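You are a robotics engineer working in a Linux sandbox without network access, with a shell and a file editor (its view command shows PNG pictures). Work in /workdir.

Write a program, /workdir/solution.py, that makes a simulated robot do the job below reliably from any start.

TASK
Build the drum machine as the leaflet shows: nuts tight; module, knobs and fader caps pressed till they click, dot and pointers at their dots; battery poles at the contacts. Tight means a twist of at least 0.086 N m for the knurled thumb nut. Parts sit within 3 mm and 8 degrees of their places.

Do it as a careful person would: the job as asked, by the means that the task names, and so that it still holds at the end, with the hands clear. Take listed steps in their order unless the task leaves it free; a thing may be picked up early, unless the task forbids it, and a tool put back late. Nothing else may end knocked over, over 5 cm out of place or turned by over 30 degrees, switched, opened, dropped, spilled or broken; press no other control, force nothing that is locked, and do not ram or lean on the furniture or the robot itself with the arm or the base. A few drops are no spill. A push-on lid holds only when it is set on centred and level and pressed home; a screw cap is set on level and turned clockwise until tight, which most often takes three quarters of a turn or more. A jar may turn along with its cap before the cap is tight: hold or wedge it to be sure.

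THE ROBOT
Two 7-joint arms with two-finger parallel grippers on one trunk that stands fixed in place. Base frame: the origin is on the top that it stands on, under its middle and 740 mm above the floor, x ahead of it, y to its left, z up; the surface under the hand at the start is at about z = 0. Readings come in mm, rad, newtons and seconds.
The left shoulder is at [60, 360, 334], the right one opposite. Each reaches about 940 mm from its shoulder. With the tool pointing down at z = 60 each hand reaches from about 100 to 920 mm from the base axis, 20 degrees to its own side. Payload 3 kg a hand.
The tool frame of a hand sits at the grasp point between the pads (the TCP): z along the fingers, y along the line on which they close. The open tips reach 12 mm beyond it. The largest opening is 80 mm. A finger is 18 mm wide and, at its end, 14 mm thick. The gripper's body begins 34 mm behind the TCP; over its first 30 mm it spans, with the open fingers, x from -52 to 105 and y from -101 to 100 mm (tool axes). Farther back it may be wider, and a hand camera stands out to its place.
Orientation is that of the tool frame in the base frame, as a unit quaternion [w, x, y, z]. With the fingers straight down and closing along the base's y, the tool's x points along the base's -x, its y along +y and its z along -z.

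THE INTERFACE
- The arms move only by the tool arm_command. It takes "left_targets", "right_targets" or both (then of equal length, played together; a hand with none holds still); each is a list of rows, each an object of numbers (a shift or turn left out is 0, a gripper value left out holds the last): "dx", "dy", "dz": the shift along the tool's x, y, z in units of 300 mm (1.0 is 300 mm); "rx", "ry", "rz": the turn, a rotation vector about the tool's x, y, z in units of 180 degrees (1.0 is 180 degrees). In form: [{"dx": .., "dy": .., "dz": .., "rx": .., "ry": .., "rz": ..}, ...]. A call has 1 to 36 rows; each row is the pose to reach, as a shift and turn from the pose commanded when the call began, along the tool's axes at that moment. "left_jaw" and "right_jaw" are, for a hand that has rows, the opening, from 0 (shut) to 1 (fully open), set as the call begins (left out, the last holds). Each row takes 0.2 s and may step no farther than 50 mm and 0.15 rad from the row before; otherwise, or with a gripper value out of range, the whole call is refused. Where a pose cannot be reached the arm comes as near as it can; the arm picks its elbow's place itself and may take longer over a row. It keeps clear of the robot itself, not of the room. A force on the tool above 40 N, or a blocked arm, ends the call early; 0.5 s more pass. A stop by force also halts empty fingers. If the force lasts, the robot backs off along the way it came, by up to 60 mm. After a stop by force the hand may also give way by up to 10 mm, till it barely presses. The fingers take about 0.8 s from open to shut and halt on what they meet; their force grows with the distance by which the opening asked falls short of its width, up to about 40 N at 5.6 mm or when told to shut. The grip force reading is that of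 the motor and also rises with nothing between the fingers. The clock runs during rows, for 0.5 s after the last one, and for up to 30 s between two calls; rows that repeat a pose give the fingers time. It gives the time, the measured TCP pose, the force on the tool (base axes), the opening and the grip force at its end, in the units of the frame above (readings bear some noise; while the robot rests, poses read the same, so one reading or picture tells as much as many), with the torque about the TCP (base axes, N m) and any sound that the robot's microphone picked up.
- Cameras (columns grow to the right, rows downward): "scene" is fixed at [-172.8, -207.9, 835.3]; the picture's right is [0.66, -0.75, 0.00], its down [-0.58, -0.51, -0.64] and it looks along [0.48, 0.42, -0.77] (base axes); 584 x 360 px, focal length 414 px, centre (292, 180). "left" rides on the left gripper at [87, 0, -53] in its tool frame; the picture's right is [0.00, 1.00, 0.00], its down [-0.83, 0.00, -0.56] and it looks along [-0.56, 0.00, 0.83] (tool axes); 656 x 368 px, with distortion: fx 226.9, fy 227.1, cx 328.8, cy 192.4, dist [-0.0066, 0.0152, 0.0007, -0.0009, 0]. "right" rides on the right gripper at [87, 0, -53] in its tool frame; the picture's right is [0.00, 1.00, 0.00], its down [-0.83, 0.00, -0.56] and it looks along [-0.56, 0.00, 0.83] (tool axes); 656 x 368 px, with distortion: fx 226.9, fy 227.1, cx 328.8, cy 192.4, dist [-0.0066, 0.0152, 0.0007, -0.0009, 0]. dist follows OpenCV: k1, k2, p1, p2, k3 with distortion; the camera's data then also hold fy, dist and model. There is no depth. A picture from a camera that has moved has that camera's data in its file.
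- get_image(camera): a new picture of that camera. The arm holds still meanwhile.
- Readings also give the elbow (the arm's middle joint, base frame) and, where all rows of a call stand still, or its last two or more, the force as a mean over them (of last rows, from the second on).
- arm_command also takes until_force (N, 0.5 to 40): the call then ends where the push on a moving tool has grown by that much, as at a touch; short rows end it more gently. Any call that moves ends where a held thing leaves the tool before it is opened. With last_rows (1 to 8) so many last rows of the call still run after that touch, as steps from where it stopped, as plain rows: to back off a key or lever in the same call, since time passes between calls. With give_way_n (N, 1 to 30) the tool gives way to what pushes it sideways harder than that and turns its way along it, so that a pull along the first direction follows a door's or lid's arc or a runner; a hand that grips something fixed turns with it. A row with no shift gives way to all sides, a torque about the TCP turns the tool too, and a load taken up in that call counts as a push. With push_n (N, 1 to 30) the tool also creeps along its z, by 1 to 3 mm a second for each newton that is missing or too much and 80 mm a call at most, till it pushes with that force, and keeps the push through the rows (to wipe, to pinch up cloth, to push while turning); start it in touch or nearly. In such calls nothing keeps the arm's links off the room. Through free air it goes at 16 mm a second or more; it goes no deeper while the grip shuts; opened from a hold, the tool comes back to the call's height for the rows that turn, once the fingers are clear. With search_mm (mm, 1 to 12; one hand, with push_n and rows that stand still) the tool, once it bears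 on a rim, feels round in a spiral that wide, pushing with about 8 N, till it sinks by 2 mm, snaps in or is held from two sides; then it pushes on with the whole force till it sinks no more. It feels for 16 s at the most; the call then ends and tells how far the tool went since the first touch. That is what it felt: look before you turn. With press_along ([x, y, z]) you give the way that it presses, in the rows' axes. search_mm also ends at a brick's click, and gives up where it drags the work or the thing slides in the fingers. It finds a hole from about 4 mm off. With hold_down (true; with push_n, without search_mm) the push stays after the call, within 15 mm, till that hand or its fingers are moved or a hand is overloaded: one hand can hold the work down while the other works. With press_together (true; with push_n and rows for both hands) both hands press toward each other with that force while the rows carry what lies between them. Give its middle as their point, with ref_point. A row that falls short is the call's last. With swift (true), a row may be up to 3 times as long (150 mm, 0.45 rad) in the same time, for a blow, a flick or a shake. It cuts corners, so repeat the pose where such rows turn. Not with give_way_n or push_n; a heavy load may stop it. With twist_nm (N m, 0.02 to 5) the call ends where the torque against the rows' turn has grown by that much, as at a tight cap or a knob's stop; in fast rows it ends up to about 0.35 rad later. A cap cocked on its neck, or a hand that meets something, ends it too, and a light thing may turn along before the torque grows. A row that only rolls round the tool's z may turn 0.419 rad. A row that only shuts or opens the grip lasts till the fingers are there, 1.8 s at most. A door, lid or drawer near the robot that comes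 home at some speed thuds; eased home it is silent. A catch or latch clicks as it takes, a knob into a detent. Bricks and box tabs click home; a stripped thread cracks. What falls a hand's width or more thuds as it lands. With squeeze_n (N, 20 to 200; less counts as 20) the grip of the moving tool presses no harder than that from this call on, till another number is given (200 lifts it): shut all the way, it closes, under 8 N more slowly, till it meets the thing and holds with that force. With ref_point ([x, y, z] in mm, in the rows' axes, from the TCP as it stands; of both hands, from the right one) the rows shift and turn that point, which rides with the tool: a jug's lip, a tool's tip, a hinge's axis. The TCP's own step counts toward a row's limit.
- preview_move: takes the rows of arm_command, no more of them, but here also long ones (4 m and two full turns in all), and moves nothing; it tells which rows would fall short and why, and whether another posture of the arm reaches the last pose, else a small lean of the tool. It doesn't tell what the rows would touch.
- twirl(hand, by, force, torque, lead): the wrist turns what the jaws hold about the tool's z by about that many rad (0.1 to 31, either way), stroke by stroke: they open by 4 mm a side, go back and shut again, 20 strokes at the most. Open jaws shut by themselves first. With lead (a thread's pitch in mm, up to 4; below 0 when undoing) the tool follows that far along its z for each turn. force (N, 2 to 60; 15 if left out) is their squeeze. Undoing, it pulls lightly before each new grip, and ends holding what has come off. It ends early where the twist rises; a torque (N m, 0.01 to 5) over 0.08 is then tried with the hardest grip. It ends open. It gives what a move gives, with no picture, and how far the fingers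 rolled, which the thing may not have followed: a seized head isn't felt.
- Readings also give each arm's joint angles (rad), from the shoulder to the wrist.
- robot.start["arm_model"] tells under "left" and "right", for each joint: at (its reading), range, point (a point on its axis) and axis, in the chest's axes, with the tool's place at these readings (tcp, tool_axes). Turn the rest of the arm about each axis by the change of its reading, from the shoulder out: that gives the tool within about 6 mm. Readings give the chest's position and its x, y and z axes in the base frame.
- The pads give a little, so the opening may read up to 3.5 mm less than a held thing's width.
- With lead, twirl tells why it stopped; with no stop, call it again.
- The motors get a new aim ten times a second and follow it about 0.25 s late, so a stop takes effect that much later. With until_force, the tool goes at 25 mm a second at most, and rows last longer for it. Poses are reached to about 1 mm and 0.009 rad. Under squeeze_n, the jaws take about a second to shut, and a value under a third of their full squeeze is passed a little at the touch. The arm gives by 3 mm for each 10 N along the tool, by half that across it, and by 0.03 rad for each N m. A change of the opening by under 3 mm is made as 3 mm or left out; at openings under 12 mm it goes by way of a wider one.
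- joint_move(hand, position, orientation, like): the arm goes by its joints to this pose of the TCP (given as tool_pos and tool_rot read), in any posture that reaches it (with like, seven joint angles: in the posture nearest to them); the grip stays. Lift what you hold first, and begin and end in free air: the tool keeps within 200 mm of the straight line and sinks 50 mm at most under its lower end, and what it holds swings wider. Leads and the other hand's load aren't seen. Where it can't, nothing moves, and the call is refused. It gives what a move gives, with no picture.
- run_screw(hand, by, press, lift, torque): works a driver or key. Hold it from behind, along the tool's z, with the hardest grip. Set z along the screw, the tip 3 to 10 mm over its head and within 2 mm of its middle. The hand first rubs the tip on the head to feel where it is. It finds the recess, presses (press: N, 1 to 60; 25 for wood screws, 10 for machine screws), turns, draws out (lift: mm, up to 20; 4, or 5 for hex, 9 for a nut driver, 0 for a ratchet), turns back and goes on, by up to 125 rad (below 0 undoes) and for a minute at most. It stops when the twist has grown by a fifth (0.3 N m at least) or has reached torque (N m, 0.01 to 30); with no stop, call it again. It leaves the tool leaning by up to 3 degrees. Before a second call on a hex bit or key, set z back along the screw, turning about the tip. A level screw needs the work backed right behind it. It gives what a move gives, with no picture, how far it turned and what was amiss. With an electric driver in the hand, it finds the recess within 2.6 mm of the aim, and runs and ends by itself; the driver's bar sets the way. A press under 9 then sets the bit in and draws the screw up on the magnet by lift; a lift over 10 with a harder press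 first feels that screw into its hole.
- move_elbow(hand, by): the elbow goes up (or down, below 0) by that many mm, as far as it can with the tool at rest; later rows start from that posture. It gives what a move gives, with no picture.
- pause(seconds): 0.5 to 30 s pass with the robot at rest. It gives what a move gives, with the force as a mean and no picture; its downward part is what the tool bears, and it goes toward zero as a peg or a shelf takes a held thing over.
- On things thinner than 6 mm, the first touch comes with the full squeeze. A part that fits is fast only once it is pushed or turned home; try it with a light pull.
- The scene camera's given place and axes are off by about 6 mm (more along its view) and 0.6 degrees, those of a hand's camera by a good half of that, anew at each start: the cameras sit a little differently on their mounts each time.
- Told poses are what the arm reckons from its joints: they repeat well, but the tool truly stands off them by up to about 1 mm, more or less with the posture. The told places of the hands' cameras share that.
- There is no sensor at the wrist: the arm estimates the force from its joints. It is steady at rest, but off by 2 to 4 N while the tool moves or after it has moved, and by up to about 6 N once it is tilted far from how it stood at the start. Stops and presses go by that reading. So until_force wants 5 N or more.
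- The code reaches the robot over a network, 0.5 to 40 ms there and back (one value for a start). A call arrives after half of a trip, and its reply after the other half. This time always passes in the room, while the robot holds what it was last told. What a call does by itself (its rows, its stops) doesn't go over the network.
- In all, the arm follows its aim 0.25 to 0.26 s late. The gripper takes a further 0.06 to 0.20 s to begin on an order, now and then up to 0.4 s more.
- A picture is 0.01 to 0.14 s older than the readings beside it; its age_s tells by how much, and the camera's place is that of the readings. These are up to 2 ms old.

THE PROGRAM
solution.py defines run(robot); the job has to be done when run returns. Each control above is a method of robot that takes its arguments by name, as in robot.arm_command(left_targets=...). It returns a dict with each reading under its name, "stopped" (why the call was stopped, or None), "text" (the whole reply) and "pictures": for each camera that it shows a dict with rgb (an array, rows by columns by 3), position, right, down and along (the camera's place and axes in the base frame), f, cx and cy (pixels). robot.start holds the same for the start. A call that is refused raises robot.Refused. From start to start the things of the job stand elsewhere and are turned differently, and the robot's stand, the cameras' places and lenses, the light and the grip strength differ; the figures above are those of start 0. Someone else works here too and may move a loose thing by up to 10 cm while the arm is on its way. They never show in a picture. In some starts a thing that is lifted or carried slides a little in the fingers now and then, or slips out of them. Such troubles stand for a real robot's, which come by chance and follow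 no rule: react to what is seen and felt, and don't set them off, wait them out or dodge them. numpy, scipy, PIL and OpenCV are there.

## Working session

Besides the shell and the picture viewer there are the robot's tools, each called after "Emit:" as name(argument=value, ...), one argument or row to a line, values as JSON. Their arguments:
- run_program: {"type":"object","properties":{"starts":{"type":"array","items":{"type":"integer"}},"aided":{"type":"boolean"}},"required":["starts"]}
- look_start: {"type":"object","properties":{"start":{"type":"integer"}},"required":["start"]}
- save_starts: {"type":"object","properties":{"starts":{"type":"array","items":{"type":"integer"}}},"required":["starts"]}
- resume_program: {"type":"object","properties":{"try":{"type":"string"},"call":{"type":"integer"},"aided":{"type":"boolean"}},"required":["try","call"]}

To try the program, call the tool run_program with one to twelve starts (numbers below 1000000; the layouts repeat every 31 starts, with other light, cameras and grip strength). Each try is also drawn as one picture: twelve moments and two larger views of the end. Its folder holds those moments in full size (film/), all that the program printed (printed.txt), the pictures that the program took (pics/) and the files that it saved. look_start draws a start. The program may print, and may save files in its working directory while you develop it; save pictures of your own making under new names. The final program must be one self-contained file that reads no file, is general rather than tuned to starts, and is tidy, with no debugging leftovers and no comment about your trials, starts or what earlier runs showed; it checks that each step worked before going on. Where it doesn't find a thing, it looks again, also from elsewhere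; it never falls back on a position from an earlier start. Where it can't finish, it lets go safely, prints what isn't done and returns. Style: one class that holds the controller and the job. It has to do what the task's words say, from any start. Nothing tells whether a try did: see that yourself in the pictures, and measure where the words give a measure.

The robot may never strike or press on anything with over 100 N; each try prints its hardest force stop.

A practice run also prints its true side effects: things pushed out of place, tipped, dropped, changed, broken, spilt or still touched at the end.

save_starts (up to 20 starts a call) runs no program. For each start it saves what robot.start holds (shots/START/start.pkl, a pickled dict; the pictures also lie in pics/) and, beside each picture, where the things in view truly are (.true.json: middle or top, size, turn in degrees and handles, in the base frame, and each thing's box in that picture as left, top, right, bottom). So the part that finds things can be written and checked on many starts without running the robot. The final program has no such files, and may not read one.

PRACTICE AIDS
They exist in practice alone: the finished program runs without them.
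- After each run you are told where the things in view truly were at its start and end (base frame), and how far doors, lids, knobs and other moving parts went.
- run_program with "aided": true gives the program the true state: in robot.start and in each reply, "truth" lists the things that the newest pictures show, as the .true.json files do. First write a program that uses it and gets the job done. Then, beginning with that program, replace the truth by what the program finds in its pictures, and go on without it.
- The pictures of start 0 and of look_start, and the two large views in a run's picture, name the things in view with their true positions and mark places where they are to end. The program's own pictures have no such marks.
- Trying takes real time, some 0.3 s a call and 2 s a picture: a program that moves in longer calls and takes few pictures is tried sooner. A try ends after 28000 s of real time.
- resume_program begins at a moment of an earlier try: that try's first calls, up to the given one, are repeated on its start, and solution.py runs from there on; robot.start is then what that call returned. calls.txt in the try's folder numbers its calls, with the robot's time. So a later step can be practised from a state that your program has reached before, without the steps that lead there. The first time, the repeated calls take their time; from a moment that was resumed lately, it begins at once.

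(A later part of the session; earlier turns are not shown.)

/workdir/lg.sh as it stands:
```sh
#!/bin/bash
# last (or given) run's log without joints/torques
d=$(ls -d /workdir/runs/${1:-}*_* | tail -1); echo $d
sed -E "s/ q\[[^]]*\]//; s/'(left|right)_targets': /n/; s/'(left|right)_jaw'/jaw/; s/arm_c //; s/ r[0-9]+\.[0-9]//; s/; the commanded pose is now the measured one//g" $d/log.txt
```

```bash
cd /workdir && for n in 4 5 7 8 9 10 11 12 13; do echo "=== e$n"; cat dev/e$n.py; done
```

```text
=== e4


class E(X):
    def main(self):
        h = 'left'; self.known5()
        self._line(h, self._shifted(self.aim[h], z=40))
        kind = 'pad'
        for (name, x, y, yaw), seat in [(('yellow', 344, -243, -92), SWITCHES[5]), (('blue', 153, -231, -45), SWITCHES[4])]:
            p = self._pose(x, y, 0, yaw)
            tgt = self.case @ self._pose(*seat, 28)
            if name == 'blue':
                self.go(h, self._down(280, -180, 120, -90))
                for yaw in (-45, -135, -225):
                  for z in (120, 22):
                    for xx, yy in ((153, -231), (170, -210)):
                        tw = self._between(self.aim[h], self._down(xx, yy, z, yaw)).reshape(2, 3) @ self.aim[h][:3, :3] / [[300.], [180.]]
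                        r = self.robot.preview_move(left_targets=[dict(zip(("dx", "dy", "dz", "rx", "ry", "rz"), tw.ravel().tolist()))])
                        self.log('PREVIEW', xx, yy, yaw, z, {k: v for k, v in r.items() if k != 'truth'})
            try:
                held = self.grab(h, kind, p, 30, 11)
                self.bring(h, kind, held, tgt, 5)
            except self.Trouble:
                continue
            self._jaws(h, self.state[h + '_width'] + 3.2)
            self._line(h, self._shifted(self.aim[h], z=15))
            self._line(h, self._shifted(self.aim[h], z=20), opening=60)
            v = self.pic(h, kind + ' left')
            q = self.fitpart(v, kind, tgt); self.log('  final', self._between(tgt, q))
            self._line(h, self._shifted(self.aim[h], z=50))
        for yaw in (0, -90, -180):
            self.go(h, self.case @ self._down(0, -40, 110, yaw + 90)); self.pic(h, 'pads')
        self.logtruth('pad')


JOB = E
=== e5


class E(X):
    def main(self):
        self.known5(); h = 'right'
        self.go('left', self._down(300, 700, 400, 54))
        self.go(h, self._down(400, -200, 250, 0))
        E = self._board_edges(); shots = []
        hide = [c for s in SWITCHES[:4] + SWITCHES[5:] for c in self._hulls('pad', self.case @ self._pose(*s, 28))] + self._hulls('module', self.case @ self._pose(*SOCKET, 17.3))
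        for yaw, z in [(0, 130), (90, 100), (180, 130), (90, 170)]:
            self.go(h, self._down(330, 31, z, yaw))
            v = self.pic(h, 'calib'); shots.append((v, v.rgb[..., 0].copy(), lambda p: E, self._finger_mask(v) | self._paint(v, hide, 3)))
        f = self._fit(shots, self.case, PL, [8, 6, 4, 3, 2, 2], np.zeros(6))
        self.mount[h], self.case = f.mount, f.pose
        self.log('CAL', h, self.show(f.pose), f.mount.tolist(), f.share)
        p = self._pose(275, 324.6, 0, -35.3); kind = 'plate'
        g = lambda z: self._down(*HANDLE, z, 180)
        self.go(h, p @ g(130))
        p = self.fitpart(self.pic(h, 'plate high'), kind, p)
        self._line(h, p @ g(60), opening=36)
        p = self.fitpart(self.pic(h, 'plate hover'), kind, p)
        self._line(h, p @ g(17.5))
        p = self.fitpart(self.pic(h, 'plate before'), kind, p)
        self._jaws(h, 0)
        p = self.fitpart(self.pic(h, 'plate gripped'), kind, p)
        held = np.linalg.inv(self._tool(h)) @ p
        self._line(h, self._shifted(self.aim[h], z=70), step=20)
        q = self.fitpart(self.pic(h, 'plate lifted'), kind, self._tool(h) @ held, np.eye(6)); self.log('  slid', self._between(self._tool(h) @ held, q))
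        tgt = self.case @ self._pose(0, 0, 36)
        r = self._line(h, self._shifted(tgt @ np.linalg.inv(held), z=34), step=30)
        if r['stopped']:
            self.pic(h, 'lost'); self.pic('scene', 'lost'); return
        self._line(h, self._shifted(tgt @ np.linalg.inv(held), z=19))
        q = self.fitpart(self.pic(h, 'plate over'), kind, self._tool(h) @ held, np.eye(6)); self.log('  slid', self._between(self._tool(h) @ held, q))
        self.log('  err', self._between(tgt, self._tool(h) @ held))
        self.steps(h, held, tgt, 12, fmax=9)
        self.pic(h, 'plate down'); self.logtruth('plate', 'case')
        self._jaws(h, 26)
        self._line(h, self._shifted(self.aim[h], z=60))
        self._jaws(h, 80)
        self.pic(h, 'plate left'); self.logtruth('plate', 'case')


JOB = E
=== e7


class E(X):
    def main(self):
        self.known5(); h = 'right'
        self.mount[h] = np.array([-1.98, .72, -2.86, .25, .24, -.19]); self.case = self._pose(310.65, 30.3, 0, -90.14)
        p = self._pose(275, 324.6, 0, -35.3); kind = 'plate'
        g = lambda z: self._down(*HANDLE, z, 180)
        p = self.fitpart(self.pic(h, 'plate high'), kind, p)
        self._line(h, p @ g(55), opening=36)
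        p = self.fitpart(self.pic(h, 'plate hover'), kind, p)
        self._line(h, p @ g(17.5))
        self._jaws(h, 0)
        p = self.fitpart(self.pic(h, 'plate gripped'), kind, p, np.eye(6))
        held = np.linalg.inv(self._tool(h)) @ p
        self._line(h, self._shifted(self.aim[h], z=35), step=20)
        tgt = self.case @ self._pose(0, 0, 36)
        r = self._line(h, self._shifted(self.aim[h], 40, 0, 35), step=20)
        if not r['stopped']:
            r = self._line(h, self._shifted(tgt @ np.linalg.inv(held), z=34), step=30)
        if r['stopped']:
            self.pic(h, 'lost'); self.pic('scene', 'lost'); return
        for z in (22, 19):
            q = self.fitpart(self.pic(h, 'plate over'), kind, self._tool(h) @ held, np.eye(6), (8, 5, 3, 2)); self.log('  slid', self._between(self._tool(h) @ held, q))
            held = np.linalg.inv(self._tool(h)) @ q
            self._line(h, self._shifted(tgt @ np.linalg.inv(held), z=z))
            self.log('  err', self._between(tgt, self._tool(h) @ held))
        self.steps(h, held, tgt, 12, fmax=6)
        q = self.fitpart(self.pic(h, 'plate down'), kind, self._tool(h) @ held, np.eye(6)); self.logtruth('plate', 'case')
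        self._jaws(h, 26)
        self._line(h, self._shifted(self.aim[h], z=60))
        self._jaws(h, 80)
        v = self.pic(h, 'plate left'); self.logtruth('plate', 'case')
        self.fitpart(v, kind, q, np.eye(6)); self.fitcase(v)


JOB = E
=== e8


class E(X):
    def main(self):
        self.known5(); h = 'right'
        self.mount[h] = np.array([-1.98, .72, -2.86, .25, .24, -.19]); self.case = self._pose(311.0, 30.2, 0, -90.15)
        self._line(h, self._shifted(self.aim[h], z=40))
        for yaw in (0, 90, 180):
            self.go(h, self._down(430, -140, 70, yaw)); self.pic(h, 'parts')
        kind = 'nut'
        p = self._pose(375, -163, 0, 90)
        tgt = self.case @ self._pose(92, 75, 40, 180)
        held = self.fetch(h, kind, 'nut', p, 17.4, 3, tgt, 11, free=XY, sym=0)
        v = self.pic(h, 'nut near')
        q = self.fitpart(v, 'plate', self.case @ self._pose(0, 0, 36))
        self.steps(h, held, tgt, 6, fmax=5)
        self.pic(h, 'nut on stud'); self.logtruth('nut')
        for k in range(3):
            r = self._call('twirl', hand=h, by=31, torque=0.13, lead=0.8)
            self.log({k: v for k, v in r.items() if not k.startswith(('left', 'right', 'chest', 'truth', 'text', 'pic'))})
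            self.aim[h] = self._tool(h)
            self.pic(h, 'nut twirled'); self.log([t for t in self.truth if 'nut' in t['name'] and t['centre'][2] > 20])
            if 'twist' in r['text']: break
        self._line(h, self._shifted(self.aim[h], z=40))
        self.pic(h, 'nut left')


JOB = E
=== e9


class E(X):
    def nut(self, h):
        self.pic(h, 'nut'); self.log([(t['name'][-4:], t['centre'], t['yaw']) for t in self.truth if ('nut' in t['name'] and t['centre'][2] > 20) or 'case' in t['name']])

    def main(self):
        self.known5(); h = 'right'
        self._line(h, self._down(385.3, -62.2, 54, 62))
        self._jaws(h, 0)
        for k in range(14):
            self._line(h, self._twisted(self.aim[h], np.array([0, 0, 0, 0, 0, -5.])), rest=2)
            self.nut(h)


JOB = E
=== e10


class E(X):
    def press(self, h, n):
        r = self._play(h, [self.aim[h]] * 10, push_n=n)
        return 'snap' in r['text'] or 'click' in r['text']

    def main(self):
        self.known5(); h = 'right'
        self._line(h, self._shifted(self.aim[h], z=40))
        kind = 'knob'
        p = self._pose(481, 4, 0, 19)
        tgt = self.case @ self._pose(18, 68, 40)
        held = self.fetch(h, kind, 'knob', p, 18.3, 5, tgt, 15, gyaw=180, free=XY, sym=360)
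        v = self.pic(h, 'knob near')
        q = self.fitpart(v, 'plate', self.case @ self._pose(0, 0, 36))
        self.steps(h, held, tgt, 8, fmax=5)
        self.pic(h, 'knob on'); self.logtruth('knob')
        for n in (10, 15, 20, 25, 30):
            s = self.press(h, n); self.log('  err', self._between(tgt, self._tool(h) @ held))
            if s: break
        self.pic(h, 'knob pressed'); self.logtruth('knob')
        self._jaws(h, 26)
        self._line(h, self._shifted(self.aim[h], z=40))
        self.pic(h, 'knob left'); self.logtruth('knob')
        self._line(h, self._shifted(self.aim[h], z=30))
        kind = 'cap'
        p = self._pose(423, -154, 0, -64 + 180)
        tgt = self.case @ self._pose(87, 12, 40, 180)
        held = self.fetch(h, kind, 'cap', p, 13, 3, tgt, 12, gyaw=0, sym=180)
        v = self.pic(h, 'cap near')
        q = self.fitpart(v, 'plate', self.case @ self._pose(0, 0, 36))
        self.steps(h, held, tgt, 8, fmax=5)
        self.pic(h, 'cap on'); self.logtruth('cap')
        for n in (10, 15, 20, 25, 30):
            s = self.press(h, n); self.log('  err', self._between(tgt, self._tool(h) @ held))
            if s: break
        self.pic(h, 'cap pressed'); self.logtruth('cap')
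        self._jaws(h, 22)
        self._line(h, self._shifted(self.aim[h], z=40))
        self.pic(h, 'cap left'); self.logtruth('cap')


JOB = E
=== e11


class E(X):
    def tol(self, h, held, tgt, z0, z1, errs):
        for e in errs:
            t = tgt @ self._pose(*e)
            self._line(h, self._shifted(t @ np.linalg.inv(held), z=z0))
            self.log('TOL', e, 'err', self._between(tgt, self._tool(h) @ held))
            self._line(h, self._shifted(t @ np.linalg.inv(held), z=z1), step=2, rest=2)
            self.log('   -> err', self._between(tgt, self._tool(h) @ held))
            self._line(h, self._shifted(t @ np.linalg.inv(held), z=z0))

    def roll(self, h, deg, opening, wait, dz=0, **k):
        n = int(np.ceil(abs(deg) / 23.5)); a = self.aim[h]
        return self._play(h, [a] * wait + [self._twisted(a, np.array([0, 0, dz, 0, 0, deg * (i + 1) / n])) for i in range(n)], opening, **k)

    def main(self):
        self.known5(); h = 'right'
        self.case = self._pose(311.0, 29.6, 0, -90.15)
        self._line(h, self._shifted(self.aim[h], z=40))
        p = self._pose(315, -161, 0, 180)
        tgt = self.case @ self._pose(92, -75, 43.5, 270)
        held = self.fetch(h, 'nut', 'nut', p, 17.4, 3, tgt, 8, free=XY, sym=0)
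        self.tol(h, held, tgt, 8, 0, [(1, 0), (-1, 0), (0, 1), (0, -1), (2, 0), (-2, 0), (0, 0)])
        self._line(h, self._shifted(tgt @ np.linalg.inv(held), z=-1.5), step=3, rest=2)
        for k in range(10):
            q7 = self._joints(h)[6]
            lo, hi = self.arms[h].limits[6] + [0.25, -0.25]
            self.log('q7', q7, lo, hi)
            r = self.roll(h, -np.degrees(hi - q7) if self.sign > 0 else -np.degrees(q7 - lo), 0, 4 if k else 0)
            a = self._call('pause', seconds=0.5)['right_torque'][2]
            self._jaws(h, 26)
            b = self._call('pause', seconds=0.5)['right_torque'][2]
            self.pic(h, 'nut'); self.log('TORQUE', round(a - b, 2), [(t['centre'], t['yaw'], t['foot_top_z']) for t in self.truth if ('nut' in t['name'] and t['centre'][2] > 20 and t['centre'][0] < 300) or 'case' in t['name']])
            if k == 0: self._line(h, self._shifted(self.aim[h], z=-2))
            self.roll(h, np.degrees(hi - lo), None, 0)
    sign = 1


JOB = E
=== e12


class E(X):
    def tol(self, h, held, tgt, z0, z1, errs):
        for e in errs:
            t = tgt @ self._pose(*e)
            self._line(h, self._shifted(t @ np.linalg.inv(held), z=z0))
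            self.log('TOL', e, 'err', self._between(tgt, self._tool(h) @ held))
            self._line(h, self._shifted(t @ np.linalg.inv(held), z=z1), step=2, rest=2)
            self.log('   -> err', self._between(tgt, self._tool(h) @ held))
            self._line(h, self._shifted(t @ np.linalg.inv(held), z=z0))

    def roll(self, h, deg, opening, wait, dz=0, **k):
        n = int(np.ceil(abs(deg) / 23.5)); a = self.aim[h]
        return self._play(h, [a] * wait + [self._twisted(a, np.array([0, 0, dz, 0, 0, deg * (i + 1) / n])) for i in range(n)], opening, **k)

    def main(self):
        self.known5(); h = 'right'
        self.case = self._pose(310.7, 29.4, 0, -90.15)
        self._line(h, self._shifted(self.aim[h], z=40))
        p = self._pose(315, -161, 0, 180)
        tgt = self.case @ self._pose(92, -75, 43.5, 270)
        held = self.fetch(h, 'nut', 'nut', p, 17.4, 3, tgt, 8, free=XY, sym=0)
        self._line(h, self._shifted(tgt @ np.linalg.inv(held), 1.5, 1.2, 8))
        self._line(h, self._shifted(self.aim[h], z=-3))
        self._play(h, [self.aim[h]] * 3, push_n=8, search_mm=3)
        self.log('   -> err', self._between(tgt, self._tool(h) @ held))
        self.pic(h, 'nut'); self.logtruth('nut', 'case')
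        stops = 0
        for k in range(12):
            q7 = self._joints(h)[6]
            lo, hi = self.arms[h].limits[6] + [0.25, -0.25]
            r = self.roll(h, -np.degrees(hi - q7), 0, 2 if k else 0, twist_nm=0.1)
            self.pic(h, 'nut'); self.log('   TRUTH', [(t['centre'], t['yaw'], t['foot_top_z']) for t in self.truth if ('nut' in t['name'] and t['centre'][2] > 20 and t['centre'][0] < 300)])
            stops += bool(r['stopped'])
            if k == 0: self.aim[h] = self._tool(h)
            self.roll(h, np.degrees(self._joints(h)[6] - lo), 26, 1, dz=54.5 - self.aim[h][2, 3] if k < 2 else 0)
        self._line(h, self._shifted(self.aim[h], z=50))
        p = self._pose(481, 4, 0, 19)
        tgt = self.case @ self._pose(18, 68, 40)
        held = self.fetch(h, 'knob', 'knob', p, 18.3, 5, tgt, 15, gyaw=180, free=XY, sym=360)
        q = self.fitpart(self.pic(h, 'knob near'), 'plate', self.case @ self._pose(0, 0, 36))
        tgt = q @ self._pose(18, 68, 4)
        self.tol(h, held, tgt, 14, 8, [(1.2, 0), (0, 1.2), (-1.2, 0), (2, 0), (0, -2), (0, 0, 0, 20)])
        self._line(h, self._shifted(tgt @ self._pose(0, 0, 0, 20) @ np.linalg.inv(held), z=3), step=3)
        self._play(h, [self.aim[h]] * 10, push_n=24); self.pic(h, 'k'); self.logtruth('knob')
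        self._line(h, self._twisted(self.aim[h], np.array([0, 0, 9, 0, 0, -20.]))); self.pic(h, 'k'); self.logtruth('knob')
        self._jaws(h, 26)
        self._line(h, self._shifted(self.aim[h], z=60))
        p = self._pose(423, -154, 0, -64 + 180)
        tgt = q @ self._pose(87, 12, 4, 180)
        held = self.fetch(h, 'cap', 'cap', p, 13, 3, tgt, 12, gyaw=0, sym=180)
        self.tol(h, held, tgt, 11, 5, [(1.2, 0), (0, 1.2), (-1.2, 0), (0, -1.2), (2, 0), (0, -2), (0, 2)])
        self.pic(h, 'cap')


JOB = E
=== e13


class E(X):
    def tol(self, h, held, tgt, z0, z1, errs):
        for e in errs:
            t = tgt @ self._pose(*e)
            self._line(h, self._shifted(t @ np.linalg.inv(held), z=z0))
            self.log('TOL', e, 'err', self._between(tgt, self._tool(h) @ held))
            self._line(h, self._shifted(t @ np.linalg.inv(held), z=z1), step=2, rest=2)
            self.log('   -> err', self._between(tgt, self._tool(h) @ held))
            self._line(h, self._shifted(t @ np.linalg.inv(held), z=z0))

    def roll(self, h, deg, opening, wait, dz=0, **k):
        n = int(np.ceil(abs(deg) / 23.5)); a = self.aim[h]
        return self._play(h, [a] * wait + [self._twisted(a, np.array([0, 0, dz, 0, 0, deg * (i + 1) / n])) for i in range(n)], opening, **k)

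    def main(self):
        self.known5(); h = 'right'
        self.case = self._pose(310.7, 29.4, 0, -90.15)
        self._line(h, self._shifted(self.aim[h], z=40))
        p = self._pose(315, -161, 0, 180)
        tgt = self.case @ self._pose(92, -75, 43.5, 270)
        held = self.fetch(h, 'nut', 'nut', p, 17.4, 3, tgt, 8, free=XY, sym=0)
        self._line(h, self._shifted(tgt @ np.linalg.inv(held), z=-1), step=3, rest=2)
        lo, hi = self.arms[h].limits[6] + [0.25, -0.25]
        def see():
            self.pic(h, 'nut'); self.log('   TRUTH', [(t['centre'], t['yaw'], t['foot_top_z']) for t in self.truth if ('nut' in t['name'] and t['centre'][2] > 20 and t['centre'][0] < 300)])
        def tw(**k):
            self._call('twirl', hand=h, **k); self.aim[h] = self._tool(h); see()
        for k in range(8):
            r = self.roll(h, -np.degrees(hi - self._joints(h)[6]), 0, 2 if k else 0)
            see()
            self.roll(h, np.degrees(self._joints(h)[6] - lo) - (100 if k in (1, 7) else 0), 26, 1)
            if k == 0: self._line(h, self._shifted(self.aim[h], z=-3.5))
            if k == 1: tw(by=0.8, torque=0.12, force=40, lead=0.8)
        for t in (0.12, 0.16, 0.2, 0.3):
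            tw(by=0.8, torque=t, force=40, lead=0.8)
        self._line(h, self._shifted(self.aim[h], z=50))
        p = self._pose(481, 4, 0, 19)
        tgt = self.case @ self._pose(18, 68, 40)
        held = self.fetch(h, 'knob', 'knob', p, 18.3, 5, tgt, 15, gyaw=180, free=XY, sym=360)
        q = self.fitpart(self.pic(h, 'knob near'), 'plate', self.case @ self._pose(0, 0, 36))
        tgt = q @ self._pose(18, 68, 4)
        self.tol(h, held, tgt, 14, 8, [(1.2, 0), (0, 1.2), (-1.2, 0), (2, 0), (0, -2), (0, 0, 0, 20)])
        self._line(h, self._shifted(tgt @ self._pose(0, 0, 0, 20) @ np.linalg.inv(held), z=3), step=3)
        self._play(h, [self.aim[h]] * 10, push_n=24); self.pic(h, 'k'); self.logtruth('knob')
        self._line(h, self._twisted(self.aim[h], np.array([0, 0, 9, 0, 0, -20.]))); self.pic(h, 'k'); self.logtruth('knob')
        self._jaws(h, 26)
        self._line(h, self._shifted(self.aim[h], z=60))
        p = self._pose(423, -154, 0, -64 + 180)
        tgt = q @ self._pose(87, 12, 4, 180)
        held = self.fetch(h, 'cap', 'cap', p, 13, 3, tgt, 12, gyaw=0, sym=180)
        self.tol(h, held, tgt, 11, 5, [(1.2, 0), (0, 1.2), (-1.2, 0), (0, -1.2), (2, 0), (0, -2), (0, 2)])
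        self.pic(h, 'cap')


JOB = E
```

View /workdir/start0/pics/000_scene.png

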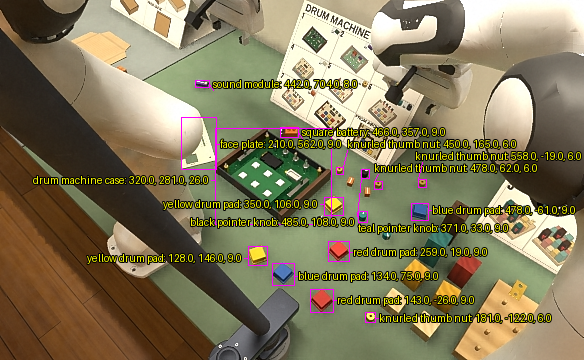

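```bash
cd /workdir && cat dev/e2.py dev/e3.py | grep -v '^$' | head -60; ./lg.sh 010 | grep -E "err|snap|STOP" | cut -c1-170 | head -40
```

```text
class E(X):
    def main(self):
        h = 'left'; self.known5()
        self.log(list(self.robot.start))
        self._line(h, self.case @ self._down(*SOCKET, 33 + 12 + 5), opening=0)
        for f in (15, 22, 28):
            self._play(h, [self.aim[h]] * 10, push_n=f)
        self.pic(h, 'pressed'); self.logtruth('module')
        self._line(h, self._shifted(self.aim[h], z=70))
        p = self._pose(477, 198, 0, 57); kind = 'battery'
        for k in range(2):
            try:
                held = self.grab(h, kind, p, 26, 10)
                tgt = self.case @ self._pose(*HOLDER, 14.5)
                self.bring(h, kind, held, tgt, 13)
                break
            except self.Trouble:
                self.pic(h, 'lost'); self.pic('scene', 'lost'); p = self.true('battery')
        self.steps(h, held, tgt, 7)
        self.pic(h, kind + ' in seat'); self.logtruth(kind, 'case')
        self._line(h, self._shifted(self.aim[h], z=3))
        self._jaws(h, 29)
        self._line(h, self._shifted(self.aim[h], z=30))
        self.pic(h, kind + ' left'); self.logtruth(kind, 'case')
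        self._line(h, self.case @ self._down(*HOLDER, 33 + 12 + 5), opening=0)
        self._play(h, [self.aim[h]] * 10, push_n=20)
        self._line(h, self._shifted(self.aim[h], z=30), opening=60)
        self.pic(h, kind + ' pressed'); self.logtruth(kind, 'case')
        self._line(h, self._shifted(self.aim[h], z=50))
JOB = E
class E(X):
    def main(self):
        h = 'left'; self.known5()
        pads = [('yellow', 167, -15, 89), ('red', 259, -200, -8), ('red', 527, -225, 11), ('blue', 153, -231, 45), ('yellow', 344, -243, -2)]
        errs = [(1.5, 0, 0), (0, 2.5, 4), (0, 0, 0), (0, 0, 0), (0, 0, 0)]
        kind = 'pad'
        for (name, x, y, yaw), seat, err in zip(pads, SWITCHES[1:], errs):
            p = self._pose(x, y, 0, (yaw + 135) % 90 - 135)
            tgt = self.case @ self._pose(*seat, 28)
            held = self.fetch(h, kind, name + ' drum', p, 30, 10, tgt @ self._pose(err[0], err[1], 0, err[2]), 8, sym=90)
            if seat[1] > -30:
                self.steps(h, held, tgt, 6, fmax=6)
            else:
                self._play(h, [self.aim[h]] * 6, push_n=5); self.log('  err', self._between(tgt, self._tool(h) @ held))
            self.pic(h, kind + ' in seat')
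            self._jaws(h, self.state[h + '_width'] + 3.2)
            self._line(h, self._shifted(self.aim[h], z=15))
            self._line(h, self._shifted(self.aim[h], z=20), opening=60)
            v = self.pic(h, kind + ' left')
            q = self.fitpart(v, kind, tgt); self.log('  final', self._between(tgt, q))
            self._line(h, self._shifted(self.aim[h], z=50))
        for yaw in (0, -90, -180):
            self.go(h, self.case @ self._down(0, -40, 110, yaw + 90)); self.pic(h, 'pads')
        self.logtruth('pad')
JOB = E
  err [ 0.18  0.23 11.   -0.08  0.07 -0.14]
  err [ 0.18  0.23  9.1  -0.08  0.07 -0.14]
  err [ 0.08  0.13  7.1  -0.08  0.07 -0.14]
  err [ 0.18  0.13  5.3  -0.08  0.07 -0.14]
  err [ 0.4  -0.34  4.8  -0.   -0.01 -0.14]
  err [ 0.08 -0.72  1.7  -0.24  0.07 -0.14]
  err [ 0.18 -0.72  1.6  -0.24  0.07 -0.14]
  err [ 0.38 -0.72  1.6  -0.24  0.07 -0.14]
  err [ 0.38 -0.82  1.5  -0.24  0.07 -0.14]
  #47 joint l {} -> [451.3 163.  128.9] y25.0 t0.3 F[-0.1, -1.1, 0.8] T[-0.1, 0.02, 0.09] w0.0 g25.0 t48 STOP stopped (left hand): the held thing left the tool heard: thu
  err [ 0.22  0.5  10.99  0.25  0.17  0.21]
  err [ 0.62 -0.2   9.09  0.25  0.17  0.21]
  err [ 0.72 -0.2   6.99  0.25  0.17  0.21]
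  err [ 0.42 -0.1   4.89  0.25  0.17  0.29]
  err [ 0.42 -0.3   2.89  0.25  0.17  0.29]
  err [ 0.74 -0.23  1.1   0.17  0.09  0.21]
  err [ 0.64 -0.23 -1.    0.17  0.09  0.21]
  err [ 0.64 -0.13 -3.    0.17  0.09  0.21]
  err [ 0.44 -0.23 -3.9   0.17  0.09  0.21]
  #61 l {n1, jaw: 31.0} -> [341.4  65.   30.4] y-90.5 t0.3 F[5.4, 1.3, 1.6] T[-0.36, -0.14, 0.14] w30.1 g0.0 t63 STOP stopped in row 1 (left hand): the force on the tool 
```

```bash
cd /workdir && ./lg.sh 024 | grep -A1 -E "twirl" | cut -c1-420 | head -24; ./lg.sh 023 | grep -A1 -E "search" | cut -c1-500
```

```text
  #23 twirl r {'by': 0.8, 'torque': 0.12, 'force': 40, 'lead': 0.8} -> [235.  -61.5  53.5] y77.2 t0.2 F[0.6, -1.2, 0.6] T[0.07, -0.1, -0.06] w28.3 g0.0 t456  fingers rolled: 0.803 | strokes: 1
  #24 pic 7 right nut
--
  #43 twirl r {'by': 0.8, 'torque': 0.12, 'force': 40, 'lead': 0.8} -> [234.8 -61.1  53.3] y86.9 t0.2 F[0.0, -1.0, -0.2] T[-0.01, -0.02, -0.11] w28.1 g0.1 t502  fingers rolled: 0.803 | strokes: 1
  #44 pic 14 right nut
--
  #45 twirl r {'by': 0.8, 'torque': 0.16, 'force': 40, 'lead': 0.8} -> [235.1 -61.4  53.2] y41.1 t0.1 F[0.9, -1.0, -0.8] T[-0.02, 0.1, -0.12] w28.1 g0.2 t508  fingers rolled: 0.803 | strokes: 1
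  #46 pic 15 right nut
--
  #47 twirl r {'by': 0.8, 'torque': 0.2, 'force': 40, 'lead': 0.8} -> [235.3 -62.   53.3] y-4.7 t0.4 F[1.0, -0.1, -0.5] T[0.0, 0.16, -0.21] w28.1 g0.2 t514  fingers rolled: 0.803 | strokes: 1
  #48 pic 16 right nut
--
  #49 twirl r {'by': 0.8, 'torque': 0.3, 'force': 40, 'lead': 0.8} -> [235.  -61.5  54.2] y-50.4 t0.2 F[-0.1, -2.4, -1.0] T[0.17, 0.05, -0.08] w28.1 g0.1 t520  fingers rolled: 0.803 | strokes: 1
  #50 pic 17 right nut
  #17 r {'push_n': 8, 'search_mm': 3, n3} -> [233.3 -61.   58.2] y179.5 t0.2 F[1.9, -3.1, -0.4] T[0.26, 0.25, -0.11] w17.0 g32.1 t445 STOP stopped in row 3 (right hand): it sank and bears again, or is held from two sides the right tool went since the first touch: [-3.5, 0.5, -2.9] | stopped in row 3 (right hand): it sank and bears again, or is held from two sides
   -> err [-1.79  1.37 -0.1   0.11 -0.   -0.08]
```

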